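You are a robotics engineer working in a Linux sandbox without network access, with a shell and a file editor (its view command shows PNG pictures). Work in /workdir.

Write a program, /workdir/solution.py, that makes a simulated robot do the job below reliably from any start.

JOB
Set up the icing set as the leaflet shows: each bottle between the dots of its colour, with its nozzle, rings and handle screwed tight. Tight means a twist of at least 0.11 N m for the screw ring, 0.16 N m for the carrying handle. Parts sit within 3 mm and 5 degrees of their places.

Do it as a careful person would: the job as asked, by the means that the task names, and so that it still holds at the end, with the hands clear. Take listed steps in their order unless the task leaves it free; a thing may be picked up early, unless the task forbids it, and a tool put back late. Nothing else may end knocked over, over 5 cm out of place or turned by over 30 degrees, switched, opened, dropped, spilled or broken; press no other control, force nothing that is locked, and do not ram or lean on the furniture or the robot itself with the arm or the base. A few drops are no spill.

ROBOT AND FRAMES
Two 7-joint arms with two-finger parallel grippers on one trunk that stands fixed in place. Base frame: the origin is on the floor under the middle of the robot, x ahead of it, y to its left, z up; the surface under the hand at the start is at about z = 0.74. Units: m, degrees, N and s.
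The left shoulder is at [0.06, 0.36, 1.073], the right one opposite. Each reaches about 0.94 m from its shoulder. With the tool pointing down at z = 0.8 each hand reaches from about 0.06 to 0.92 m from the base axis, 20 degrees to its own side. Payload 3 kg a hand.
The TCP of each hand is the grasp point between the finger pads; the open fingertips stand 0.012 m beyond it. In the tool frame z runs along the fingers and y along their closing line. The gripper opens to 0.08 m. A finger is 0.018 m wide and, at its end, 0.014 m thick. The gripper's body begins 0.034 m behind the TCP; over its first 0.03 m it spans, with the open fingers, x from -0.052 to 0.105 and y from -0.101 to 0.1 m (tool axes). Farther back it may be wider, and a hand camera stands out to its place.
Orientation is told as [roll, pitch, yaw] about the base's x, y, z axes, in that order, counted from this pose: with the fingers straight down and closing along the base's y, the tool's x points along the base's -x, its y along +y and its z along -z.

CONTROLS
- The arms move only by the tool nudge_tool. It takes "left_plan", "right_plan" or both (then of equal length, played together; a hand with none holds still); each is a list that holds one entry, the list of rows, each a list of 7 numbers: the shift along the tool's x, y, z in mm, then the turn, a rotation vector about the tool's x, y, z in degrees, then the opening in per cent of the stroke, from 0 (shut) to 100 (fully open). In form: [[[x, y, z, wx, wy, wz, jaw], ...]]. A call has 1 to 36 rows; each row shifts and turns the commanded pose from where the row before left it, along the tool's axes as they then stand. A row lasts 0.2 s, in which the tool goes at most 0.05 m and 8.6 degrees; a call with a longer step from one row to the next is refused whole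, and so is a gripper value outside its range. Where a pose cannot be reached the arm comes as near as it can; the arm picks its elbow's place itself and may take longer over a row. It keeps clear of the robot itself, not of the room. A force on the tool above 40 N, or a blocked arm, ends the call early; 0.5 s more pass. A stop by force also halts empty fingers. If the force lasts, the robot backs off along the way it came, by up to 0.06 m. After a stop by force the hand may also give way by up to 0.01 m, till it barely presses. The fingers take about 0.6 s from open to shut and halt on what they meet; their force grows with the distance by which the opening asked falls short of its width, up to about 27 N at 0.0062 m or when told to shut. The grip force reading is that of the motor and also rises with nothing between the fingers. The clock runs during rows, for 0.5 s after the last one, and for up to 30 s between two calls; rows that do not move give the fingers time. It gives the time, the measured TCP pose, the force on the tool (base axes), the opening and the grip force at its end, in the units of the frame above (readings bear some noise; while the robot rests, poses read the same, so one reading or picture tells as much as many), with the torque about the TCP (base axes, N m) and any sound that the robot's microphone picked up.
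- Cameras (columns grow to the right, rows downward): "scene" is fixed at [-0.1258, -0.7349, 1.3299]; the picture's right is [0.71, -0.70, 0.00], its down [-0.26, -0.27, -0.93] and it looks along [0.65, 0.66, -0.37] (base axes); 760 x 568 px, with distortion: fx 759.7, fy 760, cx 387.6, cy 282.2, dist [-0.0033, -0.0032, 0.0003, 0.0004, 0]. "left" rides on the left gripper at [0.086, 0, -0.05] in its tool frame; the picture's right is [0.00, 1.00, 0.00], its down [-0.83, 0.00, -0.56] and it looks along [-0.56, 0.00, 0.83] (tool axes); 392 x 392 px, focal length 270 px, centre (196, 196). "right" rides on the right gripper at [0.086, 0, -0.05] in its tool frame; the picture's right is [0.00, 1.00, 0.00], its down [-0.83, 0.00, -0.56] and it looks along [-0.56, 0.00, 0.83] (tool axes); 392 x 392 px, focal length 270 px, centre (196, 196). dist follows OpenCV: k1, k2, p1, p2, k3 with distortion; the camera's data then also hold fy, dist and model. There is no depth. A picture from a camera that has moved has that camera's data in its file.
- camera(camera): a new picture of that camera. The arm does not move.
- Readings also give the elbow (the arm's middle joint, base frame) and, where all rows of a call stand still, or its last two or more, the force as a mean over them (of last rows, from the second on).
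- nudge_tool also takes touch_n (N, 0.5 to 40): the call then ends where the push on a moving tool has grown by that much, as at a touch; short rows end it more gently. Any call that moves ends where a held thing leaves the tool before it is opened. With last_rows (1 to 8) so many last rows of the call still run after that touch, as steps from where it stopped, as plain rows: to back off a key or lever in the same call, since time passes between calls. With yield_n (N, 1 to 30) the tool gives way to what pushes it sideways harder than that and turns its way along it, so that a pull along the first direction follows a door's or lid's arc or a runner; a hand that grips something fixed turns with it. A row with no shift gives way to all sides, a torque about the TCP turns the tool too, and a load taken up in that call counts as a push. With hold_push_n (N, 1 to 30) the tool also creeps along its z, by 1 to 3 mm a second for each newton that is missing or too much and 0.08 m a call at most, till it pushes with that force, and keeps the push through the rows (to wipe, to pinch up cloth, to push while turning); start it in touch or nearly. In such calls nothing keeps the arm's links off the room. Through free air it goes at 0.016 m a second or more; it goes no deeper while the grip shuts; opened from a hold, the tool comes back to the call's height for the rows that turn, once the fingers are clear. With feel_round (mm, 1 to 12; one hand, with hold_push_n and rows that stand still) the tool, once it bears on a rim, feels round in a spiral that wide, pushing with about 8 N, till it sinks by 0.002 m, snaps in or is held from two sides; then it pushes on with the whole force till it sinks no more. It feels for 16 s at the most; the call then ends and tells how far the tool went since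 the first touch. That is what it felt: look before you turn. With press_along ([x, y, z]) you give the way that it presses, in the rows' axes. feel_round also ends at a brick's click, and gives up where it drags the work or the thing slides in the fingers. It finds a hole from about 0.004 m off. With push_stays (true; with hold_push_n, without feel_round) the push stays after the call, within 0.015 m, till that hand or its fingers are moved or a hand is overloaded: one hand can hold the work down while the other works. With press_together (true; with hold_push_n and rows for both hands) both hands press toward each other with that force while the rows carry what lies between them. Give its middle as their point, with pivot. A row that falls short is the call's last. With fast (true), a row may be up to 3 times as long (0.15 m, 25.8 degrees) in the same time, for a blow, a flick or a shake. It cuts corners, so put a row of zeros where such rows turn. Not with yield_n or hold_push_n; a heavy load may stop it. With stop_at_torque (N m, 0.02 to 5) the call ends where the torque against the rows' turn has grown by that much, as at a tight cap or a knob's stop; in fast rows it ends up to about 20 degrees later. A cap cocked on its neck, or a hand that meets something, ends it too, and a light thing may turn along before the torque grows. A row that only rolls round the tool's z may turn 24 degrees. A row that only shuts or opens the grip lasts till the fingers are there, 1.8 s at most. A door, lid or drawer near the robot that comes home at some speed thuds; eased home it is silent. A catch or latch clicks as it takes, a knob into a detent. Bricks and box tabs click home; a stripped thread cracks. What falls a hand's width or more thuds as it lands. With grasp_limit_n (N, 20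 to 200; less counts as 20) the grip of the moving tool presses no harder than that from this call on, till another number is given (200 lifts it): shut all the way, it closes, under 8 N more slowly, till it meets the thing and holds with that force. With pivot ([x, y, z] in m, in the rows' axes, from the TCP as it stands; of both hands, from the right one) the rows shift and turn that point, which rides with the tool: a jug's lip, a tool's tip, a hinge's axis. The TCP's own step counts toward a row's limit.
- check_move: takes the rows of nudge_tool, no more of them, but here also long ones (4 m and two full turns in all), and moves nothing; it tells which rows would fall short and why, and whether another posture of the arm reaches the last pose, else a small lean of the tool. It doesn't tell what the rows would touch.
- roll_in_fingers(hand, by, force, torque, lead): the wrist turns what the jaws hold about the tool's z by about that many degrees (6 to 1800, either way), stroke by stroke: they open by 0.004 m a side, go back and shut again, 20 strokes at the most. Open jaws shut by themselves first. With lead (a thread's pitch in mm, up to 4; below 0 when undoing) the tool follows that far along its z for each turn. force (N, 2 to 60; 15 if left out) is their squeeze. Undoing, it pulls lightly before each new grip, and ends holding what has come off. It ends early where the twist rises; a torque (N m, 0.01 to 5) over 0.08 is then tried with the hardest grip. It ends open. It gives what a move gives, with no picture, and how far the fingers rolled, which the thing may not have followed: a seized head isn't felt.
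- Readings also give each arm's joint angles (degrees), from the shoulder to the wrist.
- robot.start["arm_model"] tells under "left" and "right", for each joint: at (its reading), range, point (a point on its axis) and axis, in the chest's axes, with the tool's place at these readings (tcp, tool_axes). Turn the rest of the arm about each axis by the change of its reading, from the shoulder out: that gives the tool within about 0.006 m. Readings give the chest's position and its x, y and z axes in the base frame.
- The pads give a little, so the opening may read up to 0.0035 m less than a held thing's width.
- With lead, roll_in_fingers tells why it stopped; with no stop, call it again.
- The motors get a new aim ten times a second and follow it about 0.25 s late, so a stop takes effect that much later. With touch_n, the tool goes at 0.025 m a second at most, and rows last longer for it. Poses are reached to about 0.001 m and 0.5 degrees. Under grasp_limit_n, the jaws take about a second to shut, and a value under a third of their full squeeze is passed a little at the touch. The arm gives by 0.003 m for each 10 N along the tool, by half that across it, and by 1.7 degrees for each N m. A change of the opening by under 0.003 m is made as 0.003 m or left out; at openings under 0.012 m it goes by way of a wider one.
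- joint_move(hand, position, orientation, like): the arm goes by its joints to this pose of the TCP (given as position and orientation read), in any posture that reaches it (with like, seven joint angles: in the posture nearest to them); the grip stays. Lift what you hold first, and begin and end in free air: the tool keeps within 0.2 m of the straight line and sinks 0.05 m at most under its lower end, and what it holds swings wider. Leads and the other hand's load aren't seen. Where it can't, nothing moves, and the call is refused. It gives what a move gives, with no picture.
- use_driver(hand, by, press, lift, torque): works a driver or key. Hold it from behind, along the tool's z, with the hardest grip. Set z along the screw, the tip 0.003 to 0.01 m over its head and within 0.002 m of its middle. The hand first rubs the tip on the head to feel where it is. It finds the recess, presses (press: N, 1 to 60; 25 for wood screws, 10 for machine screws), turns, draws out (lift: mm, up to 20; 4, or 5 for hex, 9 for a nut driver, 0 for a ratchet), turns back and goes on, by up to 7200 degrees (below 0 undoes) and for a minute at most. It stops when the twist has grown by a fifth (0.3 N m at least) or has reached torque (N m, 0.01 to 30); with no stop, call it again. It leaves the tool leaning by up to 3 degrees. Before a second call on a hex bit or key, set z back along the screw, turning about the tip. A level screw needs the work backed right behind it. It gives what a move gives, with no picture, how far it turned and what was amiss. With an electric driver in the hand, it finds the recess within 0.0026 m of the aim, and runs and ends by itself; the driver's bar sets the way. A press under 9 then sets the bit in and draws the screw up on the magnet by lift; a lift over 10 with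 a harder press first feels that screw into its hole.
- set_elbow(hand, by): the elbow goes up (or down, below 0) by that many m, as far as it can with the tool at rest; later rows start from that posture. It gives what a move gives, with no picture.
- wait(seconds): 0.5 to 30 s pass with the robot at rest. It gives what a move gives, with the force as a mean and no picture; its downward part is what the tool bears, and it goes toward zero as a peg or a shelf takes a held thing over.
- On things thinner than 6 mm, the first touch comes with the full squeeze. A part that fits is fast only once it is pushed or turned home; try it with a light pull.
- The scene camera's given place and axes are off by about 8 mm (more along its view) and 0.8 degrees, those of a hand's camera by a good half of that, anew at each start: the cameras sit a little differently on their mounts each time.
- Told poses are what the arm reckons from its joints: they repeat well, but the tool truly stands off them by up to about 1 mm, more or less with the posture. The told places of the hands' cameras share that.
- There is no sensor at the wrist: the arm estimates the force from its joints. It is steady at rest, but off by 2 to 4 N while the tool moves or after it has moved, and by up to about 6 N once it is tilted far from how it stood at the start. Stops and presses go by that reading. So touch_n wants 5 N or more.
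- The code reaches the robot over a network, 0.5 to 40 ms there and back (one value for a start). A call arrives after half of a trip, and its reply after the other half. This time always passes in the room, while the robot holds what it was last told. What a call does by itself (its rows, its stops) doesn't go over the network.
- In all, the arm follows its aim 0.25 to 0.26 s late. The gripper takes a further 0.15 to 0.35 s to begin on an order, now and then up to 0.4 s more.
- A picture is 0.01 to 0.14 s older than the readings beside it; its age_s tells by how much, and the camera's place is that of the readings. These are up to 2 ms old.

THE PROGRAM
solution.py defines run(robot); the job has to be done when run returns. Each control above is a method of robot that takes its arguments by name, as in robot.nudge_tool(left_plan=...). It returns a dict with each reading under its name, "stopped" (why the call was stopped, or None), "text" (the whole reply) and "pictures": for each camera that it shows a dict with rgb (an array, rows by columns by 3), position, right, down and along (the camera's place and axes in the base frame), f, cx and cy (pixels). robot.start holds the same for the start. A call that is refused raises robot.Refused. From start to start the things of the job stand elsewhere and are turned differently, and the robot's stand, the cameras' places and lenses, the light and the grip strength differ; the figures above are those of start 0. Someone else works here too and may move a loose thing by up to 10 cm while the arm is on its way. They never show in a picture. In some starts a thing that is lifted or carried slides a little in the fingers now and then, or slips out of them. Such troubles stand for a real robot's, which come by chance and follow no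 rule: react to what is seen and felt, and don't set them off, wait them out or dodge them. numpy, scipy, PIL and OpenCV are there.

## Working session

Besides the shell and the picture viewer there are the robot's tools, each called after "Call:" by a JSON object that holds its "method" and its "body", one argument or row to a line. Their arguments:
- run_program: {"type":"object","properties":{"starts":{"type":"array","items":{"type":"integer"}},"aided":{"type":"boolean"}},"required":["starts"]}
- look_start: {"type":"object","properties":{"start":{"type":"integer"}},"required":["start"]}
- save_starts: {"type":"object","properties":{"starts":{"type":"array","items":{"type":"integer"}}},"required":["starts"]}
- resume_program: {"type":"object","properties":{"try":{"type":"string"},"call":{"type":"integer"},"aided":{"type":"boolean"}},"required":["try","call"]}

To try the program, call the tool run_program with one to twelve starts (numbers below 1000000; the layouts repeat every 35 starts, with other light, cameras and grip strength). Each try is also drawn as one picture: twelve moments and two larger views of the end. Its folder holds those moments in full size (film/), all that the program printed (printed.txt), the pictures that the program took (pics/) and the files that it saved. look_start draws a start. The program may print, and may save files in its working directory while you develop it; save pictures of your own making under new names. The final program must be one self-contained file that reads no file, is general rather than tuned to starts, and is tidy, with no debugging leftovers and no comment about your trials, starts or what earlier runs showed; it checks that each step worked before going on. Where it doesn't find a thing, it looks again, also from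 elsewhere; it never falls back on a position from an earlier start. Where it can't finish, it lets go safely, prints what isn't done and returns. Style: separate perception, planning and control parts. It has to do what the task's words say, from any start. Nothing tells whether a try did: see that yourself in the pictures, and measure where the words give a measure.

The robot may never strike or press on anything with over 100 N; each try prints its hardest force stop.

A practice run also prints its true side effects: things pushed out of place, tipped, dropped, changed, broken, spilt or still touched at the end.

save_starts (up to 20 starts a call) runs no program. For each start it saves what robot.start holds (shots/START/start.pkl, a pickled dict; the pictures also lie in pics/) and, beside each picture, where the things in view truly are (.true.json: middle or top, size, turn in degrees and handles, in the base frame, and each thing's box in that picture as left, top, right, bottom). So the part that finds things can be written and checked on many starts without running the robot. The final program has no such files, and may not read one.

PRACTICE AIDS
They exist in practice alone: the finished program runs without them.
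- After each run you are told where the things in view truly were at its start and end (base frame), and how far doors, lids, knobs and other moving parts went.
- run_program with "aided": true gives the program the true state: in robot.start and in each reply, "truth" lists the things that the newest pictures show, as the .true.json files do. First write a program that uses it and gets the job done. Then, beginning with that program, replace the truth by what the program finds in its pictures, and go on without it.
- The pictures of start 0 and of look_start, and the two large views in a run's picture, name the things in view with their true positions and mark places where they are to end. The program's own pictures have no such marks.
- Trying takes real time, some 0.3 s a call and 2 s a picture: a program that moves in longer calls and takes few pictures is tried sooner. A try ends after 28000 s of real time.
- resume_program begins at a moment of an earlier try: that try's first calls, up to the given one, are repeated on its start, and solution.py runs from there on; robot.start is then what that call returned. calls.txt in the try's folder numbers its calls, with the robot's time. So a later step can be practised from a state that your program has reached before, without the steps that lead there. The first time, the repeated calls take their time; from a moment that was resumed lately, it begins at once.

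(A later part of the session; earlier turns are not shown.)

```bash
cd /workdir && cat src/p6_plan.py
```

```text
# ----------------------------------------------------------------------------------------------------------------
# Planning
# ----------------------------------------------------------------------------------------------------------------

def shoulder(side):
    return vec(0.06, 0.36 * SIDES[side], 1.073)


def parking_pose(side):
    return Pose(vec(0.34, 0.47 * SIDES[side], 1.08), TOOL_DOWN)


def posture(side, tool):
    """For an arm with its elbow up: distance from shoulder to wrist, and the angles of the last three joints.

    A tool that lies nearly in the arm's own plane may bend backward, past the line of the forearm.
    """
    base, z = shoulder(side), tool.axis
    flange = tool.p - 0.2068 * z
    hinge = unit(np.cross(UP, flange - base))
    for _ in range(3):
        line = flange - 0.088 * unit(np.cross(z, hinge)) - base
        stretch = np.linalg.norm(line)
        dip = np.arccos(np.clip((stretch ** 2 + 0.3928 ** 2 - 0.3266 ** 2) / (2 * stretch * 0.3928), -1, 1)) + 0.211
        across = unit(np.cross(UP, line))
        forearm = (np.cos(dip) * line + np.sin(dip) * np.cross(across, line)) / stretch
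        hinge = np.cross(forearm, z)
        bend, twist = np.degrees([np.arctan2(hinge @ across, forearm @ z), np.arcsin(across @ z)])
        if -90 < bend < 15 and abs(twist) < 10:
            hinge = across
        else:
            hinge, bend = unit(hinge), angle_between(forearm, z)
            twist = np.degrees(np.arctan2(np.cross(across, hinge) @ forearm, across @ hinge))
    roll = np.degrees(np.arctan2(hinge @ tool.R[:, 0], hinge @ tool.R[:, 1]))
    middle = 45 * SIDES[side]
    return stretch, twist, bend, middle + wrap(roll - middle)


def strain(side, tool):
    """How awkward a tool pose is for an arm; infinite where it is out of reach."""
    stretch, twist, bend, roll = posture(side, tool)
    twist, off_middle = abs(twist), abs(roll - 45 * SIDES[side])
    if not (0.2 < stretch < 0.712 and twist < 125 and (-22 if twist < 10 else 15) < bend < 155 and off_middle < 157):
        return np.inf
    return (2 * ramp(stretch, 0.685, 0.712) ** 2 + ramp(stretch, 0.33, 0.2) + ramp(off_middle, 110, 157)
            + 0.3 * off_middle / 160 + ramp(twist, 60, 125) + ramp(bend, 120, 155)
            + ramp(bend, 35, 15) * (0.3 + ramp(twist, 2, 12)) + ramp(bend, 0, -22)
            + 2 * ramp(tool.backed(0.2).p[0], 0.25, 0.15) * ramp(SIDES[side] * tool.backed(0.2).p[1], 0.1, -0.1))


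def gripper_blocks(opening):
    """The gripper as boxes (low corner, high corner) in the tool frame: fingertips, fingers, then the body."""
    fingers = [((-0.009, 0, -0.007), (0.009, 0.0145, 0.011)), ((-0.011, 0.008, -0.020), (0.011, 0.028, -0.007)),
               ((-0.014, 0.016, -0.034), (0.014, 0.042, -0.020))]
    blocks = [np.sort((np.array(f) + vec(0, opening / 2, 0)) * vec(1, side, 1), 0) for f in fingers for side in (-1, 1)]
    body = [((-0.023, -0.101, -0.06), (0.023, 0.101, -0.034)), ((-0.034, -0.101, -0.11), (0.034, 0.101, -0.06)),
            ((-0.053, -0.02, -0.11), (0.09, 0.02, -0.041)), ((0.09, -0.018, -0.08), (0.107, 0.018, -0.05)),
            ((-0.06, -0.06, -0.27), (0.06, 0.06, -0.11))]
    return np.array(blocks + body)


def gripper_points(opening, step):
    return Shape([box(*block.T) for block in gripper_blocks(opening)], None, step=step).skin


class Obstacles:
    """All that one hand has to keep clear of, as points, with the table as a plane.

    A wall stands along the table's left edge. The other hand is taken to be parked unless its pose is given.
    """

    HAND = gripper_points(0.05, 0.014)

    def __init__(self, scene, side, without=None, other_hand=None):
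        clouds = [(other_hand or parking_pose(OTHER[side])) @ self.HAND]
        clouds += [pose @ shape.skin for shape, pose in scene.solids(without)]
        clouds += [pose @ PEG.skin for pose in scene.on_rack(RACK_PEG, RACK_HEIGHT)]
        if scene.table is not None:
            clouds.append(box(np.arange(0, 1.0, 0.03), (scene.table[:, 1].max(),), np.arange(TABLE, 1.3, 0.03)))
        self.points = np.vstack(clouds)

    def nearby(self, pose, blocks, reach=0.035):
        """The points round some boxes, in the boxes' frame."""
        local = (self.points - pose.p) @ pose.R
        return local[((local > blocks[:, 0].min(0) - reach) & (local < blocks[:, 1].max(0) + reach)).all(1)]

    def clearance(self, tool, opening, load=None, retreat=0.0):
        """The gap between the nearest obstacle and the gripper, swept back by retreat, or its load (part, grip).

        What lies wholly below the fingertips, as the surface under a part does, doesn't count against them.
        """
        blocks = gripper_blocks(opening)
        blocks[:, 0, 2] -= retreat
        lowest = (blocks * tool.R[2]).min(1).sum(1)
        over_table = tool.p[2] + lowest - TABLE
        gap = min(over_table[2:].min() - 0.003, 1.0 if over_table[:2].min() > 0.0015 else 0.0)
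        if gap > 0:
            local = self.nearby(tool, blocks)
            level = local[local @ tool.R[2] > lowest[:2].min() - 0.0012] if retreat else local
            gap = min(gap, block_distance(blocks[2:], local), block_distance(blocks[:2], level) + 0.002)
        if load is not None:
            shape, pose = load[0].shape, tool @ load[1]
            gap = min(gap, block_distance(shape.boxes, self.nearby(pose, shape.boxes)),
                      (pose @ shape.points)[:, 2].min() - TABLE)
        return gap


class Grasp:
    """A way to hold a part: how high on its axis, at what angle to it, the jaws' widths, and how far short of it.

    spin turns the closing line from a bottle's faces to its corners.
    """

    def __init__(self, height, angle, width, opening, short=0.0, spin=0):
        self.height, self.angle, self.width, self.opening, self.short = height, angle, width, opening, short
        self.spin, self.key = spin, (height, angle, opening, short)

    def risk(self, part):
        return (self.opening - self.width < 0.01) + 1.5 * ramp(self.short, 0.003, 0.009) + part.misses[self.key]

    def tool(self, pose, around):
        """The tool's pose for a part at pose, turned about the part's axis by around."""
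        held = Pose(self.height * UP, turn(UP, around + self.spin) @ turn((0, 1, 0), self.angle) @ TOOL_DOWN)
        return pose @ held.backed(self.short)


def both_ways(*angles):
    return sorted({way * angle for angle in angles for way in (-1, 1)}, key=abs)


def grasps_for(part, pose):
    """The grasps that suit a part as it rests; for an upright part the first one is straight from above."""
    kind, upright = part.kind.name, is_upright(pose)
    if kind == "bottle":
        sections = [(0.0439, 0)] + [(0.056, 45)] * int(min(abs(pose.R[2, :2])) > 0.4)
        return ([Grasp(0.071, a, 0.0439, 0.057) for a in both_ways(0, 8, 16, 28, 40)]
                + [Grasp(h, a, width, width + 0.011, short, spin) for width, spin in sections for short in (0, 0.012)
                   for h in (0.066, 0.045, 0.022) for a in both_ways(55, 68, 80, 90, 105, 125) if not upright])
    if kind == "nozzle":
        return ([Grasp(0.0235 + abs(a) * 0.00008, a, 0.0164, w) for w in (0.034, 0.025)
                 for a in both_ways(0, 7, 14, 21, 28)] if pose.axis[2] > 0.5 else
                [Grasp(0.003, a, 0.0225, 0.037, 0.004) for a in both_ways(106, 113, 121, 129, 136, 150, 165, 180)]
                + [Grasp(0.0192 + 0.0002 * abs(abs(a) - 90), a, 0.0164, 0.028, short) for short in (0.0055, 0.009)
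                   for a in both_ways(55, 70, 82, 94, 106, 120, 135)])
    if kind == "handle":
        return ([Grasp(0.131, a, 0.0307, 0.05) for a in both_ways(0, 10, 20, 30, 45)]
                + [Grasp(h, a, width, width + 0.016, short) for short in (0.002, 0.006, 0.009)
                   for h, width in ((0.097, 0.009), (0.08, 0.009), (0.127, 0.0307), (0.06, 0.009))
                   for a in both_ways(63, 72, 81, 90, 99, 108) if not upright])
    if abs(pose.axis[2]) < 0.5:
        return [Grasp(0.007, a, 0.0332, 0.047, 0.002) for a in both_ways(50, 60, 70, 90, 110, 120, 130)]
    return [Grasp(0.015 + abs(a) * 0.0001, a, 0.0332, w) if pose.axis[2] > 0 else
            Grasp(0.0005 - abs(a) * 0.0001, 180 + a, 0.0332, w)
            for w in (0.047, 0.040) for a in both_ways(0, 8, 16, 24)]


def laid(shape, point, tilt, direction, spin=0):
    """The pose in which a tilted shape touches a level surface, with its middle over a point of it."""
    R = turn(UP, direction) @ turn((0, 1, 0), tilt) @ turn(UP, spin)
    pose = Pose(point - R @ shape.middle, R)
    return pose.shifted((point[2] - (pose @ shape.points)[:, 2].min()) * UP)


class Move:
    """A planned transfer: the hand, its grasp, the tool's poses for taking and placing, and the part's goal.

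    Where the goal lies in the air, onward is the other hand's move from there.
    """

    def __init__(self, cost, side, grasp, take, place, goal, onward=None):
        self.cost, self.side, self.grasp, self.take, self.place, self.goal = cost, side, grasp, take, place, goal
        self.onward = onward


class Stroke:
    """A planned stroke of the shut fingertips: hand, manner, the tool's first and last pose, and the part's goal."""

    def __init__(self, cost, side, manner, first, last, goal):
        self.cost, self.side, self.manner, self.first, self.last, self.goal = cost, side, manner, first, last, goal


class Planner:
    HOVER, STROKE_COST = 0.10, 12.0
    HANDY = vec(0.48, 0.02, TABLE)

    def __init__(self, scene):
        self.scene = scene

    def stance(self, side, part, pose, grasp, obstacles, budget=np.inf, most_lean=180):
        """The best way (cost, tool pose) within a budget in which a hand can hold a part at a pose and get away."""
        options = []
        for around in range(0, 360, 90 if part.kind.name == "bottle" else 10):
            tool = grasp.tool(pose, around)
            lean = angle_between(tool.axis, -UP)
            if lean <= most_lean and 0.03 * min(lean, 30) < budget:
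                options.append((strain(side, tool) + 0.03 * min(lean, 30), tool))
        best = (budget, None)
        for cost, tool in sorted(options, key=lambda o: o[0]):
            if cost >= best[0] - 0.02:
                break
            cost += max(strain(side, tool.backed(self.HOVER)) - strain(side, tool), 0)
            gap = obstacles.clearance(tool, grasp.opening, retreat=self.HOVER) if cost < best[0] else 0
            if gap > 0.002:
                best = min(best, (cost + 3 * ramp(gap, 0.014, 0.002) ** 2, tool), key=lambda b: b[0])
        return best

    def plan(self, part, goals, straight=False, start=None):
        """The best transfer of a part to one of some goals (cost, pose); straight keeps the tool on its axis."""
        start = start or part.pose
        best = Move(self.STROKE_COST, None, None, None, None, None)
        for side in sorted(SIDES, key=lambda s: np.linalg.norm(start.p - shoulder(s))):
            obstacles = Obstacles(self.scene, side, part)
            for grasp in grasps_for(part, start):
                if straight and grasp.angle:
                    continue
                taking, take = self.stance(side, part, start, grasp, obstacles, best.cost - grasp.risk(part), 45)
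                for extra, goal in goals if take else ():
                    spent = grasp.risk(part) + taking + extra
                    placing, place = self.stance(side, part, goal, grasp, obstacles, best.cost - spent)
                    if place:
                        best = Move(spent + placing, side, grasp, take, place, goal)
        return best if best.side else None

    def free_spots(self, part, count=3):
        """Bare places on the table that both hands reach well, as (cost, point), best first."""
        things = np.vstack([pose @ shape.skin[::3] for shape, pose in self.scene.solids(part)])
        spots = []
        for point in box(np.arange(0.40, 0.66, 0.02), np.arange(-0.16, 0.3, 0.02), (TABLE,)):
            room = np.linalg.norm((things - point)[:, :2], axis=1).min()
            if room > 0.04 and self.scene.on_table(point, 0.04):
                spots.append((2 * ramp(room, 0.13, 0.04) + 3 * np.linalg.norm(point - self.HANDY), point))
        chosen = []
        for cost, point in sorted(spots, key=lambda s: s[0]):
            if len(chosen) < count and all(np.linalg.norm(point - other) > 0.06 for _, other in chosen):
                chosen.append((cost, point))
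        return chosen

    def landing(self, side, part, grasp):
        """The best way (cost, tool pose, goal) in which a hand can stand a part up on a bare place, or None."""
        obstacles = Obstacles(self.scene, side, part)
        options = [(extra, *self.stance(side, part, Pose(point), grasp, obstacles), Pose(point))
                   for extra, point in self.free_spots(part)]
        return min(((extra + cost, tool, goal) for extra, cost, tool, goal in options if tool),
                   key=lambda o: o[0], default=None)

    def meeting(self, side, part, holds):
        """A pose in the air for a part that both hands hold; holds gives their tools' poses in the part's frame."""
        sides, options = (side, OTHER[side]), []
        for point in box((0.44, 0.52), (-0.1, 0.0, 0.1), (0.88, 0.93, 0.98, 1.04)):
            for direction, tilt, spin in box((70, 90, 110), (50, 70, 90), range(0, 360, 30)):
                pose = Pose(point, turn(UP, -SIDES[side] * direction) @ turn((0, 1, 0), tilt) @ turn(UP, spin))
                cost = 6 * (point[2] - 0.88)
                for hand, hold in zip(sides, holds):
                    cost += strain(hand, pose @ hold) if cost < 4 else np.inf
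                options.append((cost, pose))
        obstacles = [Obstacles(self.scene, hand, part) for hand in sides]
        for cost, pose in sorted(options, key=lambda o: o[0]):
            if cost < 4 and all(strain(hand, (pose @ hold).backed(self.HOVER)) < 3
                                and room.clearance(pose @ hold, 0.05, retreat=self.HOVER) > 0.025
                                for hand, hold, room in zip(sides, holds, obstacles)):
                return pose
        return None

    def plan_handover(self, part, start):
        """A transfer in which one hand holds a fallen part out, and the other takes it by its top and stands it up."""
        origin = Pose(0 * UP)
        top = grasps_for(part, origin)[0]
        top.opening = top.width + 0.011
        approach = gripper_blocks(top.opening) - np.array([self.HOVER * UP, 0 * UP])
        options = []
        for side in SIDES:
            obstacles = Obstacles(self.scene, side, part)
            for grasp in grasps_for(part, start):
                cost, take = self.stance(side, part, start, grasp, obstacles, 8.0, 45)
                for around in (90, 270) if take else ():
                    holds = grasp.tool(origin, 0), top.tool(origin, around)
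                    giver = holds[1].inverse() @ holds[0] @ gripper_points(grasp.width, 0.005)
                    gaps = [block_distance(blocks, giver) for blocks in (approach, gripper_blocks(top.width))]
< truncated lines 281-291 >
...ghting(self, part, start):
        """A transfer that stands a part up on a bare place; a ring on its edge is tipped onto either face."""
        kind, spots = part.kind.name, self.free_spots(part)
        if kind == "ring" and abs(start.axis[2]) < 0.5:
            goals = [(tilt / 70, laid(part.shape, spots[0][1], tilt, direction))
                     for tilt in (35, 48, 132, 145) for direction in range(0, 360, 45)]
        elif kind in ("ring", "nozzle") and start.axis[2] < 0.5:
            return self.plan_handover(part, start)
        else:
            goals = [(cost, Pose(point)) for cost, point in spots]
        return self.plan(part, goals, start=start)

    def plan_relay(self, part):
        """A transfer to a bare place: standing the part up there if it can, else laying it down handily."""
        move = self.plan_righting(part, part.pose)
        if move and move.cost < 4 or part.pose.axis[2] > 0.5:
            return move
        tilt = min((rest[0] for rest in part.kind.rests), key=lambda t: abs(t - angle_between(part.pose.axis, UP)))
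        options = [(move.cost if move else np.inf, move)]
        spins = {grasp.spin for grasp in grasps_for(part, part.pose)}
        for (_, point), direction, spin in itertools.product(self.free_spots(part, 2), (90, 270, 180, 0), spins):
            goal = laid(part.shape, point, tilt, direction, spin)
            is_near = np.linalg.norm((part.middle - point)[:2]) < 0.04
            if is_near and angle_between(part.pose.axis, goal.axis) < 40:
                continue
            first = self.plan(part, [(0, goal.shifted(0.004 * UP))])
            second = first and self.plan_righting(part, goal)
            if second:
                options.append((max(first.cost, second.cost) + 0.1 * second.cost + (3 if is_near else 1), first))
                if second.cost < 2.5:
                    break
        return min(options, key=lambda o: o[0])[1]

    def plan_clearing(self, part, cost):
        """A loose neighbour that is worth moving aside, as a part could then be taken at well under some cost."""
        def cost_without(things):
            poses = [thing.pose for thing in things]
            for thing in things:
                thing.pose = None
            move = self.plan_relay(part) or self.plan_stroke(part)
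            for thing, pose in zip(things, poses):
                thing.pose = pose
            return move.cost if move else np.inf

        def distance(other):
            return np.linalg.norm((other.pose @ other.shape.points - part.middle)[:, :2], axis=1).min()

        near = [other for other in self.scene.others(part)
                if not other.seated and distance(other) < 0.05 + other.shape.height and self.plan_relay(other)]
        if not near or cost_without(near) + 1.5 >= cost:
            return None
        return min(near, key=lambda other: (cost_without([other]), distance(other) - other.shape.height))

    def ways_out(self, part):
        """The level strokes that run a part into nothing, as (way then left to open ground, direction, length)."""
        things = np.vstack([pose @ shape.skin for shape, pose in self.scene.solids(part)])
        things = things[things[:, 2] > (part.pose @ part.shape.points)[:, 2].min() + 0.004]
        grid = table_grid(TABLE, 0.01, x=(0.26, 1.0))[..., :2]
        tall = things[things[:, 2] > TABLE + 0.06]
        room, headroom = (KDTree(points[:, :2]).query(grid)[0] for points in (things, tall))
        inside = depth_inside(self.scene.table, grid.reshape(-1, 2)).reshape(room.shape)
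        reach = np.min([np.linalg.norm(grid - shoulder(side)[:2], axis=2) for side in SIDES], 0)
        passable = (room > 0.012) & (headroom > 0.035) & (inside > 0.02)
        reached, way = passable & (room > 0.045) & (headroom > 0.125) & (reach < 0.7) & (inside > 0.04), 0 * room
        for _ in range(50):
            way += 0.01 * ~reached
            reached = ndimage.binary_dilation(reached, mask=passable)

        def gap(shift):
            return block_distance(part.shape.boxes, part.pose.shifted(shift).inverse() @ things)

        least, options = min(gap(0 * UP), 0.002) - 0.001, []
        for direction in (heading(angle) for angle in range(0, 360, 15)):
            for length in itertools.takewhile(lambda length: gap(length * direction) > least, np.arange(1, 16) * 0.01):
                end = (part.middle + length * direction)[:2]
                gain = np.linalg.norm(part.middle[:2] - self.HANDY[:2]) - np.linalg.norm(end - self.HANDY[:2])
                effort = 0.1 * (0.04 * (1 - abs(direction @ part.pose.axis)) + 0.4 * length - gain)
                if length > 0.025:
                    options.append((way.flat[np.linalg.norm(grid - end, axis=2).argmin()] + effort, direction, length))
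        return sorted(options, key=lambda o: o[0])

    def contacts(self, part, direction, length):
        """Where the fingertips may come down to move a part some way in a direction, as (cost, manner, point).

        They push from behind; they hook a round part by its far shoulder, as it would roll out from under a press;
        or they press on its top and draw it. On the rack, which would slide along, they only push.
        """
        skin = part.pose @ part.shape.skin
        floor = self.scene.floor_under(part.pose @ part.shape.middle)
        rolls, on_rack = part.kind.name != "bottle" and abs(part.pose.axis[2]) < 0.5, floor == RACK_HEIGHT
        sideways = np.cross(UP, direction)
        behind, aside = (part.middle - skin) @ direction, (part.middle - skin) @ sideways
        top = vec(*part.middle[:2], skin[np.hypot(behind, aside) < 0.012, 2].max())
        back = vec(*top[:2], TABLE + floor + 0.003) - (behind.max() + 0.008 + 0.006 * on_rack) * direction
        far_shoulder = top - 0.85 * behind[abs(aside) < 0.012].max() * direction - 0.012 * UP
        options = [] if on_rack else [(rolls * (0.05 + length), "draw", top)]
        for shift in both_ways(0, 0.006, 0.012):
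            options.append((0.01 + 2 * abs(shift), "push", back + shift * sideways))
            options += [(0.015 + 2 * abs(shift), "hook", far_shoulder + shift * sideways)] * int(rolls and not on_rack)
        return [(cost + 0.015 * part.misses[manner], manner, point) for cost, manner, point in options]

    def attitudes(self, point):
        """The hands and tool attitudes with which a point is well within reach, as (side, axes), handiest first."""
        options = []
        for side, lean, toward, yaw in itertools.product(SIDES, range(0, 49, 12), *[range(0, 360, 30)] * 2):
            tool = Pose(point, turn(heading(toward), lean) @ turn(UP, yaw) @ TOOL_DOWN)
            if lean or not toward:
                cost = 0.03 * lean + max(strain(side, tool), strain(side, tool.backed(self.HOVER)))
                options.append((cost, side, tool.R))
        return [(side, R) for cost, side, R in sorted(options, key=lambda o: o[0]) if cost < 4.5]

    def plan_stroke(self, part):
        """A stroke of the shut fingertips that brings a part that can't be grasped into the open."""
        tips, attitudes = box((-0.009, 0.009), (-0.012, 0.012), (0.011,)), self.attitudes(part.middle + 0.02 * UP)
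        with_part, without_part = ({side: Obstacles(self.scene, side, without) for side in SIDES}
                                   for without in (None, part))

        def clear(side, tool, obstacles):
            return obstacles[side].clearance(tool, 0, retreat=self.HOVER) > 0.003 and strain(side, tool) < np.inf

        @cache
        def stances(manner, point, direction):
            options = []
            for side, R in attitudes:
                corners = tips @ R.T
                edge = np.average(corners, 0, np.exp(corners @ (vec(*direction) / 0.004 - UP / 0.002)))
                tool = Pose(point - vec(*edge[:2], corners[:, 2].min()), R)
                if len(options) < 20 and clear(side, tool, with_part if manner == "push" else without_part):
                    options.append((side, tool))
            return options

        strokes = [(way + cost, manner, point, direction, length) for way, direction, length in self.ways_out(part)
                   for cost, manner, point in self.contacts(part, direction, length)]
        for cost, manner, point, direction, length in sorted(strokes, key=lambda s: s[0]):
            travel = (length + 0.008 * (manner == "push")) * direction
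            for side, tool in stances(manner, tuple(point), tuple(direction * (manner != "draw"))):
                path = [tool.shifted(share * travel) for share in (1, 0.8, 0.6, 0.4, 0.2)]
                if all(clear(side, pose, without_part) for pose in path + [tool.shifted(0.02 * UP)]):
                    return Stroke(self.STROKE_COST + 30 * max(cost, 0), side, manner, tool, path[0],
                                  part.pose.shifted(length * direction))
        return None

    def close_viewpoints(self, side, part):
        """Two tool poses from which the hand's camera sees a part closely, unhidden and from different sides."""
        skin, centre, options = part.pose @ part.shape.skin[::7], part.pose @ part.shape.middle, []
        for swing, elevation in itertools.product(range(-100, 81, 30), (55, 72)):
            tool = self.viewpoint(side, centre, 0.17 + part.shape.radius, swing, elevation)
            if tool:
                eye = tool @ CAMERA_PLACE
                hidden = np.any([shape.hides(pose.inverse() @ eye, pose.inverse() @ skin)
                                 for shape, pose in self.scene.solids(part)], 0).mean()
                options.append((3 * hidden + 3 * np.linalg.norm(eye - centre) + abs(swing) / 500, eye - centre, tool))
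        pairs = [(a[0] + b[0] + ramp(angle_between(a[1], b[1]), 50, 10), [a[2], b[2]])
                 for a, b in itertools.combinations(options, 2)]
        return min(pairs, key=lambda pair: pair[0], default=(0, []))[1]

    def viewpoint(self, side, target, distance, swing=0, elevation=65):
        """A tool pose from which the hand's camera looks at a point, as near to the wish as is possible."""
        obstacles = Obstacles(self.scene, side)
        outward = bearing(target - shoulder(side))
        for easing in np.linspace(0, 1, 6):
            for farther in (0, 0.05, 0.1):
                direction = outward + SIDES[side] * swing * (1 - 0.5 * easing)
                steepness = elevation + (40 - elevation) * easing
                R = turn(UP, direction) @ turn((0, 1, 0), steepness + CAMERA_PITCH - 90) @ TOOL_DOWN
                along = R @ vec(-np.sin(np.radians(CAMERA_PITCH)), 0, np.cos(np.radians(CAMERA_PITCH)))
                tool = Pose(target - along * (distance + farther) - R @ CAMERA_PLACE, R)
                if strain(side, tool) < 2 and obstacles.clearance(tool, STROKE) > 0.028:
                    return tool
        return None

    def route(self, side, start, end, opening, load, other_hand):
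        """A path of poses from start to end that clears everything, going as low as that allows."""
        obstacles = Obstacles(self.scene, side, load and load[0], other_hand)
        at_start, at_end = (min(obstacles.clearance(pose, opening, load) - 0.003, 0.022) for pose in (start, end))
        low, top = sorted((start.p[2], end.p[2]))
        options = [[start, end]]
        for pull in (0, 0.12):
            for z in np.arange(top if pull else low + 0.02, max(top, 1.06) + 0.021, 0.02):
                lifted = [Pose(vec(*pose.p[:2], max(z, pose.p[2])), pose.R) for pose in (start, end)]
                via = [pose.shifted(vec(-pull, 0, 0)) for pose in lifted] if pull else []
                options.append([start, lifted[0], *via, lifted[1], end])
        best = (-np.inf, None)
        for corners in options:
            legs = [Leg(a, b, side) for a, b in zip(corners, corners[1:])]
            spare = np.inf
            for pose in (leg.at(t) for leg in legs for t in leg.samples()):
                wanted = min([0.022] + [gap + 0.5 * np.linalg.norm((pose.p - ref.p)[:2])
                                        for gap, ref in ((at_start, start), (at_end, end))])
                spare = min(spare, obstacles.clearance(pose, opening, load) - wanted,
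                            max(0.714, posture(side, start)[0]) - posture(side, pose)[0])
                if spare <= best[0]:
                    break
            if spare >= 0:
                return legs
            best = max(best, (spare, legs), key=lambda b: b[0])
        return best[1]


class Leg:
    """A straight stretch of a path.

    Given an arm's side, the tool turns the way round that its wrist allows, and on its way to another lean it bows
    toward the shoulder as far as it must to keep out of the forearm's line.
    """

    def __init__(self, start, end, side=None):
        self.start, self.end, self.bow = start, end, 0 * UP
        self.leans = [turn_between(-UP, pose.axis) for pose in (start, end)]
        self.yaws = [bearing(-(Rotation.from_rotvec(-lean).as_matrix() @ pose.R)[:, 0])
                     for lean, pose in zip(self.leans, (start, end))]
        outward = [bearing(pose.backed(0.2).p - shoulder(side)) - posture(side, pose)[3] if side else 0
                   for pose in (start, end)]
        expected = outward[1] - outward[0]
        self.yaws[1] = self.yaws[0] + expected + wrap(self.yaws[1] - self.yaws[0] - expected)
        if side and angle_between(start.axis, end.axis) > 40:
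            across = unit(np.cross(UP, self.at(0.5).backed(0.2).p - shoulder(side)))
            self.bow = min((np.radians(angle) * across for angle in (0, 12, 24, 36)), key=partial(self.toil, side))
        self.length = np.linalg.norm(end.p - start.p)
        self.angle = max(self.at(t).gap(self.at(t + 0.1))[1] for t in (0, 0.45, 0.9)) * 10

    def toil(self, side, bow):
        strains = [min(strain(side, self.at(t, bow)), 4) for t in np.linspace(0.1, 0.9, 9)]
        return np.mean(strains) + 0.3 * np.linalg.norm(bow)

    def at(self, t, bow=None):
        lean = (1 - t) * self.leans[0] + t * self.leans[1] + np.sin(np.pi * t) * (self.bow if bow is None else bow)
        yaw = (1 - t) * self.yaws[0] + t * self.yaws[1]
        return Pose((1 - t) * self.start.p + t * self.end.p,
                    Rotation.from_rotvec(lean).as_matrix() @ turn(UP, yaw) @ TOOL_DOWN)

    def samples(self):
        return np.linspace(0, 1, int(max(self.length / 0.025, self.angle / 12)) + 2)[1:]

    def rows(self, step, turn_step):
        """Poses one row apart, easing in and out."""
        need = max(self.length / step, self.angle / turn_step)
        if need < 0.3:
            return [self.end] if self.length > 1e-5 or self.angle > 1e-3 else []
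        count = np.arange(int(np.ceil(need + 1.4)))
        pace = np.minimum((np.minimum(count, count[::-1]) + 0.5) / 1.3, 1)
        return [self.at(t) for t in np.cumsum(pace) / pace.sum()]
```

```bash
cd /workdir && grep -n "posture(" src/*.py; cat dev/fk.py | head -60; cat J; ls runs | tail -12
```

```text
src/p6_plan.py:15:def posture(side, tool):
src/p6_plan.py:43:    stretch, twist, bend, roll = posture(side, tool)
src/p6_plan.py:481:                            max(0.714, posture(side, start)[0]) - posture(side, pose)[0])
src/p6_plan.py:502:        outward = [bearing(pose.backed(0.2).p - shoulder(side)) - posture(side, pose)[3] if side else 0
src/p7_ctrl.py:115:        return abs(wrap(self.wrist - posture(self.side, self.pose)[3])) > 80
import pickle, numpy as np
from scipy.spatial.transform import Rotation as Rt
S=pickle.load(open('/workdir/shots/0/start.pkl','rb'))
M=S['arm_model']
def fk(side,q):
    m=M[side]
    pts=[np.array(j,float) for j in m['point']]; ax=[np.array(j,float) for j in m['axis']]; tcp=np.array(m['tcp'],float)
    for i in range(7):
        R=Rt.from_rotvec(ax[i]/np.linalg.norm(ax[i])*np.radians(q[i]-m['at'][i])).as_matrix(); p=pts[i].copy()
        for k in range(i+1,7): pts[k]=p+R@(pts[k]-p); ax[k]=R@ax[k]
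        tcp=p+R@(tcp-p)
    c=np.array([0,0,1.073])
    return [p+c for p in pts],tcp+c
if __name__=='__main__':
    for q in ([42,-48,-38,159,-30,66,38],[62,-53,-49,145,-35,83,35],[76,-55,-56,140,-38,87,44],[70,26,-31,115,18,43,71],[-6,-48,-14,158,-11,70,-11],[7,-52,-25,157,-20,73,-2],[102,-33,-95,102,-29,96,14]):
        p,t=fk('left',q); print(q,'elbow',p[3].round(3),'wrist',p[5].round(3),'tcp',t.round(3))
#!/bin/bash
grep -v "refit\|caddy sup\|DUMP\| view " /workdir/runs/$(printf %03d $1)_start$2/log.txt | awk -v a=$3 -v b=$4 '$1>=a && $1<=b' | sed -e "s/'//g" -e 's/, /,/g' -e 's/  */ /g' -e 's/ F \[[^]]*\]//' -e 's/\.0\([],]\)/\1/g' | cut -c1-${5:-170}
036_start231
036_start232
036_start233
037_start215
038_start122
038_start124
038_start126
038_start128
038_start131
038_start133
038_start135
038_start137
```

```bash
cd /workdir && cat src/p0_head.py src/p2_shapes.py
```

```text
"""Sets up the icing set: bottles into the caddy, nozzles into the bottles, rings and handle screwed tight.

The file has three parts. Perception finds the things in the hand cameras' pictures, planning chooses hands,
grasps and paths, and control moves the arms and checks every step. Units are metres and degrees.
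"""
import itertools
from collections import Counter
from contextlib import suppress
from functools import cache, partial

import cv2
import numpy as np
from scipy import ndimage
from scipy.optimize import least_squares
from scipy.spatial import ConvexHull, KDTree
from scipy.spatial.transform import Rotation

# The set, as its leaflet shows it. COLOURS runs anticlockwise round the caddy.
COLOURS = ("pink", "green", "chocolate")
NOZZLE_FOR = {"pink": "gold", "green": "blue", "chocolate": "silver"}
TABLE = 0.740
CADDY_RADIUS, CADDY_HEIGHT = 0.095, 0.035
POCKET_CIRCLE, POCKET_FLOOR, POCKET_HALF = 0.055, 0.010, 0.023
DOT_RADIUS, DOT_CIRCLE, DOT_SPREAD, DOT_HEIGHT = 0.007, 0.072, 29.0, 0.0355
RACK_HEIGHT, RACK_HOLES, RACK_PEG, SPIGOT = 0.014, (-0.085, -0.030, 0.025), 0.083, 0.007
LEAFLET_WIDTH = 0.42
NECK_TOP, RING_START, RING_SEAT, HANDLE_START = 0.098, 0.0955, 0.089, 0.005

# The robot.
SIDES = {"left": 1, "right": -1}
OTHER = {"left": "right", "right": "left"}
STROKE, ELBOW_LIMIT = 0.08, 0.49
PAD_CORNER = np.array([0.009, 0.0093, 0.009])
CAMERA_PLACE, CAMERA_PITCH = np.array([0.086, 0.0, -0.05]), 34.0
TOOL_DOWN = np.diag([-1.0, 1.0, -1.0])
UP = np.array([0.0, 0.0, 1.0])


# ----------------------------------------------------------------------------------------------------------------
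# Geometry
# ----------------------------------------------------------------------------------------------------------------

def vec(*values):
    return np.array(values, float)


def unit(v):
    return v / max(np.linalg.norm(v), 1e-12)


def turn(axis, degrees):
    return Rotation.from_rotvec(unit(np.asarray(axis, float)) * np.radians(degrees)).as_matrix()


def turn_between(a, b):
    """The rotation vector of the shortest turn from one direction to another."""
    return unit(np.cross(a, b)) * np.radians(angle_between(a, b))


def aligning(a, b):
    """The shortest turn from one direction to another."""
    return Rotation.from_rotvec(turn_between(a, b)).as_matrix()


def angle_between(a, b):
    return np.degrees(np.arccos(np.clip(unit(a) @ unit(b), -1, 1)))


def heading(degrees):
    return vec(np.cos(np.radians(degrees)), np.sin(np.radians(degrees)), 0)


def bearing(v):
    return np.degrees(np.arctan2(v[1], v[0]))


def wrap(degrees, period=360):
    return (degrees + period / 2) % period - period / 2


def ramp(x, low, high):
    return np.clip((x - low) / (high - low), 0, 1)


def circle(radius, z, n=32):
    t = np.arange(n) * 2 * np.pi / n
    return np.c_[radius * np.cos(t), radius * np.sin(t), np.full(n, z)]


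def box(x, y, z):
    return np.stack(np.meshgrid(x, y, z, indexing="ij"), -1).reshape(-1, 3).astype(float)


def block_distance(blocks, points, reach=0.035):
    """The least signed distance between boxes (low corner, high corner) and points, up to reach."""
    least = reach
    for low, high in blocks:
        close = points[((points > low - least) & (points < high + least)).all(1)]
        if len(close):
            beyond = np.maximum(low - close, close - high)
            least = min(least, (np.linalg.norm(np.maximum(beyond, 0), axis=1) + np.minimum(beyond.max(1), 0)).min())
    return least


class Pose:
    """A rigid placement: origin p and axes R (columns)."""

    def __init__(self, p, R=np.eye(3)):
        self.p, self.R = np.array(p, float), np.array(R, float)

    def __matmul__(self, other):
        if isinstance(other, Pose):
            return Pose(self.p + self.R @ other.p, self.R @ other.R)
        return np.asarray(other) @ self.R.T + self.p

    def inverse(self):
        return Pose(-self.R.T @ self.p, self.R.T)

    def shifted(self, d):
        return Pose(self.p + d, self.R)

    def backed(self, distance):
        return self.shifted(-distance * self.axis)

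    def gap(self, other):
        """Distance and angle to another pose."""
        return np.linalg.norm(other.p - self.p), np.degrees(Rotation.from_matrix(self.R.T @ other.R).magnitude())

    @property
    def axis(self):
        return self.R[:, 2]


def small_pose(x):
    return Pose(x[:3], Rotation.from_rotvec(x[3:6]).as_matrix())


# ----------------------------------------------------------------------------------------------------------------
# Perception
# ----------------------------------------------------------------------------------------------------------------


def finger_bodies(side, opening):
    """The pad and the shank of one finger as convex bodies in the tool frame."""
    pad = np.vstack([box((-0.009, 0.009), (0, 0.014), (0.010,)), box((-0.009, 0.009), (0, 0.017), (-0.009,))])
    shank = np.vstack([box((-0.011, 0.011), (0.008, 0.018), (-0.006,)), box((-0.016, 0.016), (0.018, 0.05), (-0.034,))])
    return [(body + vec(0, opening / 2, 0)) * vec(1, side, 1) for body in (pad, shank)]


def rounded_square(half, corner, z):
    t = np.radians([0, 30, 60, 90])
    arc = np.c_[half - corner + corner * np.cos(t), half - corner + corner * np.sin(t), np.full(4, z)]
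    return np.vstack([arc @ turn(UP, 90 * k).T for k in range(4)])


def revolved(*profile):
    """A convex body of revolution from (height, radius) pairs in millimetres."""
    return np.vstack([circle(r / 1000, z / 1000) for z, r in profile])


def skin_of(body, planes, step):
    """Points spread over the surface of a convex body."""
    axes = [np.linspace(a, b, int((b - a) / step) + 2) for a, b in zip(body.min(0), body.max(0))]
    points = np.stack(np.meshgrid(*axes), -1).reshape(-1, 3)
    beyond = points @ planes[:, :3].T + planes[:, 3]
    depth, face = beyond.max(1), beyond.argmax(1)
    return (points - depth[:, None] * planes[face, :3])[np.abs(depth) < step / 2]


class Shape:
    """Convex bodies stacked along z, each with a material, and flat rims (body, loop, facing up or down)."""

    def __init__(self, bodies, materials, rims=(), step=0.004):
        self.bodies, self.materials, self.rims = bodies, materials, rims
        self.points = np.vstack(bodies)
        self.height = self.points[:, 2].max()
        self.middle = vec(0, 0, self.height / 2)
        self.radius = np.linalg.norm(self.points - self.middle, axis=1).max()
        self.planes = [np.unique(ConvexHull(body).equations.round(6), axis=0) for body in bodies]
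        self.boxes = np.array([(body.min(0), body.max(0)) for body in bodies])
        self.skin = np.vstack([skin_of(body, planes, step) for body, planes in zip(bodies, self.planes)])

    def hides(self, eye, points, margin=0.0012):
        """Which sight lines from an eye to some points pass through the shape; all in the shape's frame."""
        rays = points - eye
        rays *= 1 - 2 * margin / np.linalg.norm(rays, axis=1, keepdims=True)
        share = np.clip(rays @ (self.middle - eye) / (rays * rays).sum(1), 0, 1)
        near = np.linalg.norm(eye + share[:, None] * rays - self.middle, axis=1) < self.radius + margin
        hidden = np.zeros(len(points), bool)
        for planes in self.planes if near.any() else ():
            first, last = (p @ planes[:, :3].T + planes[:, 3] - margin for p in (eye, eye + rays[near]))
            crossing = first / (first - last + 1e-12)
            enter = np.where(first > 0, np.where(last > 0, 2, crossing), 0).max(1)
            leave = np.where((first <= 0) & (last > 0), crossing, 1).min(1)
            hidden[near] |= enter < leave
        return hidden

    def encloses(self, points, margin=0.003):
        """Which points, in the shape's frame, lie well inside it."""
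        return np.any([(points @ planes[:, :3].T + planes[:, 3]).max(1) < -margin for planes in self.planes], 0)

    def outline(self, pose, view, spacing=2.0):
        """Points of the visible edges in the shape's frame, with their normals in the picture."""
        eye = (pose.inverse() @ view.camera.p)[2]
        loops = [(k, body[hull(view.project(pose @ body))]) for k, body in enumerate(self.bodies)]
        polygons = [view.project(pose @ loop) for _, loop in loops]
        loops += [(k, rim) for k, rim, facing in self.rims if (eye - rim[0, 2]) * facing > 0]
        points, normals = [], []
        for index, (k, loop) in enumerate(loops):
            loop = np.vstack([loop, loop[:1]])
            uv = view.project(pose @ loop)
            edge = np.diff(uv, axis=0)
            length = np.r_[0, np.cumsum(np.linalg.norm(edge, axis=1) + 1e-9)]
            at = np.linspace(0, length[-1], int(np.clip(length[-1] / spacing, 8, 150)), endpoint=False)
            i = np.searchsorted(length, at, side="right") - 1
            share = ((at - length[i]) / (length[i + 1] - length[i]))[:, None]
            spot = loop[i] + share * (loop[i + 1] - loop[i])
            spot_uv = view.project(pose @ spot)
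            keep = (index < len(polygons)) | (depth_inside(polygons[k], spot_uv) > 0.7)
            for j, polygon in enumerate(polygons):
                in_front = eye > self.boxes[j, 0, 2] if j > k else eye < self.boxes[j, 1, 2]
                if j != k and (in_front or self.materials[j] == self.materials[k]):
                    keep &= depth_inside(polygon, spot_uv) < (0.3 if in_front else 0.8)
            points.append(spot[keep])
            normals.append((edge[i][:, ::-1] * vec(1, -1) / (length[i + 1] - length[i])[:, None])[keep])
        return np.vstack(points), np.vstack(normals)


# The caddy's pockets and dots in its own frame, in the order of COLOURS, two dots to a pocket.
POCKETS = [Pose(POCKET_CIRCLE * heading(120 * k) + POCKET_FLOOR * UP, turn(UP, 120 * k)) for k in range(3)]
DOTS = np.array([DOT_CIRCLE * heading(120 * k + side * DOT_SPREAD) + DOT_HEIGHT * UP
                 for k in range(3) for side in (-1, 1)])

BOTTLE = Shape(
    [np.vstack([rounded_square(0.0217, 0.005, 0.0005), rounded_square(0.0217, 0.005, 0.0727),
                rounded_square(0.020, 0.005, 0.0788), rounded_square(0.0138, 0.008, 0.085)]),
     revolved((85, 12.45), (98.2, 12.45))],
    ["body", "white"], [(1, revolved((98.2, 8.9)), 1), (1, revolved((98.2, 12.45)), 1)])
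RING = Shape([revolved((0, 16.45), (15.5, 16.45))], ["white"],
             [(0, revolved((15.5, 9.05)), 1), (0, revolved((15.5, 16.45)), 1),
              (0, revolved((0, 12.5)), -1), (0, revolved((0, 16.45)), -1)])
NOZZLE = Shape([revolved((0, 8), (7, 8)), revolved((7, 12), (9, 12)), revolved((9, 8.4), (19.5, 8.4), (40.8, 3))],
               ["body"] * 3)
HANDLE = Shape([revolved((0, 12), (3, 12), (20, 7), (21, 5)), revolved((21, 5), (112, 5)),
                revolved((112, 7), (118, 16.1), (137, 16.1), (140, 13.2))], ["steel", "steel", "wood"])
RACK = Shape([box((-0.110, 0.110), (-0.028, 0.028), (0, RACK_HEIGHT))], ["wood"], step=0.005)
PEG = Shape([revolved((0, 3.5), (12, 3.5))], ["wood"])
LEAFLET = Shape([np.vstack([box((x,), (-LEAFLET_WIDTH / 2, LEAFLET_WIDTH / 2), (z,))
                            for x, z in ((0, 0), (0.135, 0.265), (0.195, 0))])], ["card"], step=0.014)
CADDY = Shape([np.vstack([circle(CADDY_RADIUS, z, 64) for z in (0, CADDY_HEIGHT)]), revolved((35, 4), (49, 4))],
              ["marble", "steel"],
              [(0, dot + circle(DOT_RADIUS, 0), 1) for dot in DOTS]
              + [(0, pocket @ rounded_square(POCKET_HALF, 0.0002, CADDY_HEIGHT - POCKET_FLOOR), 1)
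                 for pocket in POCKETS],
              step=0.008)
```

```bash
cd /workdir && ./J 38 124 620 640 260; ls runs/038_start124; grep -n -i "leant\|forearm" -r runs/038_start124/*.txt | head; sed -n 108,118p src/p7_ctrl.py
```

```text
 623.8 #352 nudge r 7 [0.8311,-0.2614,0.8555] [-7,-2,32] op 0.05 j20,56,-18,68,10,54,-27 
 625.7 #353 nudge r 7 [0.8278,-0.2533,0.853] [-12,10,81] op 0.05 j20,53,-14,75,-2,45,-68 
 627.6 #354 nudge r 7 [0.8263,-0.2448,0.85] [-2,22,127] op 0.05 j19,52,-10,77,-17,42,-103 
 629.0 #356 nudge r 3 [0.8418,-0.2626,0.7957] [-2,21,128] op 0.0281 j16,60,-9,70,-17,40,-104 
 631.8 #357 nudge r 16 {touch_n: 12} [0.8554,-0.2678,0.7843] [-3,22,128] op 0.0281 j14,64,-8,65,-16,40,-105 STOP stopped in row 12 (right hand): the arm was blocked (forearm on something outside); the commanded pose is now the measured one {the right forearm l
 631.8 PRINT Setback: stopped in row 12 (right hand): the arm was blocked (forearm on something outside); the commanded pose is now the measured one.
 632.5 #358 nudge r 1 [0.8553,-0.2679,0.7843] [-3,22,128] op 0.0281 j14,64,-8,65,-16,40,-105 {the right forearm leant on something,up to 6 N: ,hardest press of base,trunk or arm so far: 42 N,stops so far: 1}
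 633.9 #359 nudge r 4 [0.8277,-0.2426,0.8746] [-3,22,128] op 0.0281 j17,49,-8,78,-18,43,-104 {the right forearm leant on something,up to 6 N: ,hardest press of base,trunk or arm so far: 42 N,stops so far: 1}
 633.9 == seat_nozzle chocolate
 633.9 handover silver nozzle 0.9s None
 633.9 plan silver nozzle 0.9s (right,cost 3.12,[0.02,-94,0.028,0.009],[0.853,-0.275,0.758],[0.7,-9.34,49.78,-115.73],[0.402,-0.139,0.761],[0.39,-8.45,30.23,-46.81])
 633.9 handover silver nozzle 8.3s (left,cost 0.86,[0.003,129,0.037,0.004],[0.44,-0.1,0.98],[0,-0.77,0.64],[0.56,-82.97,103.48,-80.62],[0.34,73.02,48.7,-155.26])
 633.9 -- relay silver nozzle
 633.9 -- take silver nozzle
calls.txt
film
film.png
log.txt
mount_left.pkl
mount_right.pkl
pics
printed.txt
scene01.pkl
scene02.pkl
scene03.pkl
scene04.pkl
scene05.pkl
scene06.pkl
scene07.pkl
scene08.pkl
scene09.pkl
scene10.pkl
scene11.pkl
scene12.pkl
scene13.pkl
scene14.pkl
scene15.pkl
scene16.pkl
scene17.pkl
scene18.pkl
scene19.pkl
scene20.pkl
scene21.pkl
scene22.pkl
scene23.pkl
scene24.pkl
scene25.pkl
scene26.pkl
scene27.pkl
scene28.pkl
scene29.pkl
scene30.pkl
scene31.pkl
solution.py
v001.pkl
v002.pkl
v003.pkl
v004.pkl
v005.pkl
v006.pkl
v007.pkl
v008.pkl
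v009.pkl
v010.pkl
v011.pkl
v012.pkl
v013.pkl
v014.pkl
v015.pkl
v016.pkl
v017.pkl
v018.pkl
v019.pkl
v020.pkl
v021.pkl
v022.pkl
v023.pkl
v024.pkl
v025.pkl
v026.pkl
v027.pkl
v028.pkl
v029.pkl
v030.pkl
v031.pkl
v032.pkl
v033.pkl
v034.pkl
v035.pkl
v036.pkl
v037.pkl
v038.pkl
v039.pkl
v040.pkl
v041.pkl
v042.pkl
v043.pkl
v044.pkl
v045.pkl
v046.pkl
v047.pkl
v048.pkl
v049.pkl
v050.pkl
v051.pkl
v052.pkl
v053.pkl
v054.pkl
v055.pkl
v056.pkl
v057.pkl
v058.pkl
v059.pkl
v060.pkl
v061.pkl
v062.pkl
v063.pkl
v064.pkl
v065.pkl
v066.pkl
v067.pkl
v068.pkl
v069.pkl
v070.pkl
v071.pkl
v072.pkl
v073.pkl
v074.pkl
v075.pkl
v076.pkl
v077.pkl
v078.pkl
v079.pkl
v080.pkl
v081.pkl
v082.pkl
v083.pkl
v084.pkl
v085.pkl
v086.pkl
v087.pkl
v088.pkl
v089.pkl
v090.pkl
v091.pkl
v092.pkl
v093.pkl
v094.pkl
v095.pkl
v096.pkl
v097.pkl
v098.pkl
v099.pkl
v100.pkl
v101.pkl
v102.pkl
v103.pkl
v104.pkl
v105.pkl
v106.pkl
v107.pkl
v108.pkl
v109.pkl
v110.pkl
v111.pkl
v112.pkl
v113.pkl
v114.pkl
v115.pkl
v116.pkl
v117.pkl
v118.pkl
v119.pkl
v120.pkl
v121.pkl
v122.pkl
v123.pkl
v124.pkl
v125.pkl
v126.pkl
v127.pkl
v128.pkl
v129.pkl
v130.pkl
v131.pkl
runs/038_start124/log.txt:612: 631.8   #357 nudge r 16 {'touch_n': 12} [0.8554, -0.2678, 0.7843] [-3.0, 22.0, 128.0] F [-0.5, 0.3, -0.1] op 0.0281 j14,64,-8,65,-16,40,-105  STOP stopped in row 12 (right hand): the arm was blocked (forearm on something outside); the commanded pose is now the measured one {'the right forearm leant on something, up to 42 N': '', 'hardest press of base, trunk or arm so far': '42 N', 'stops so far': 1}
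runs/038_start124/log.txt:613: 631.8 PRINT Setback: stopped in row 12 (right hand): the arm was blocked (forearm on something outside); the commanded pose is now the measured one.
runs/038_start124/log.txt:614: 632.5   #358 nudge r 1  [0.8553, -0.2679, 0.7843] [-3.0, 22.0, 128.0] F [-0.6, 0.3, 0.0] op 0.0281 j14,64,-8,65,-16,40,-105   {'the right forearm leant on something, up to 6 N': '', 'hardest press of base, trunk or arm so far': '42 N', 'stops so far': 1}
runs/038_start124/log.txt:615: 633.9   #359 nudge r 4  [0.8277, -0.2426, 0.8746] [-3.0, 22.0, 128.0] F [-0.4, 0.4, 1.1] op 0.0281 j17,49,-8,78,-18,43,-104   {'the right forearm leant on something, up to 6 N': '', 'hardest press of base, trunk or arm so far': '42 N', 'stops so far': 1}

    def raise_elbow(self):
        sideways = unit(np.cross(UP, self.pose.backed(0.2).p - shoulder(self.side)))
        if abs((self.elbow - shoulder(self.side)) @ sideways) > (0.09 if self.elbow_room() > 0.07 else 0.07):
            self.note(self.robot.set_elbow(hand=self.side, by=0.15))

    def is_flipped(self):
        return abs(wrap(self.wrist - posture(self.side, self.pose)[3])) > 80

    def unfold(self):
        """Brings an arm back into its usual posture: the elbow up, and the wrist not flipped over."""
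```

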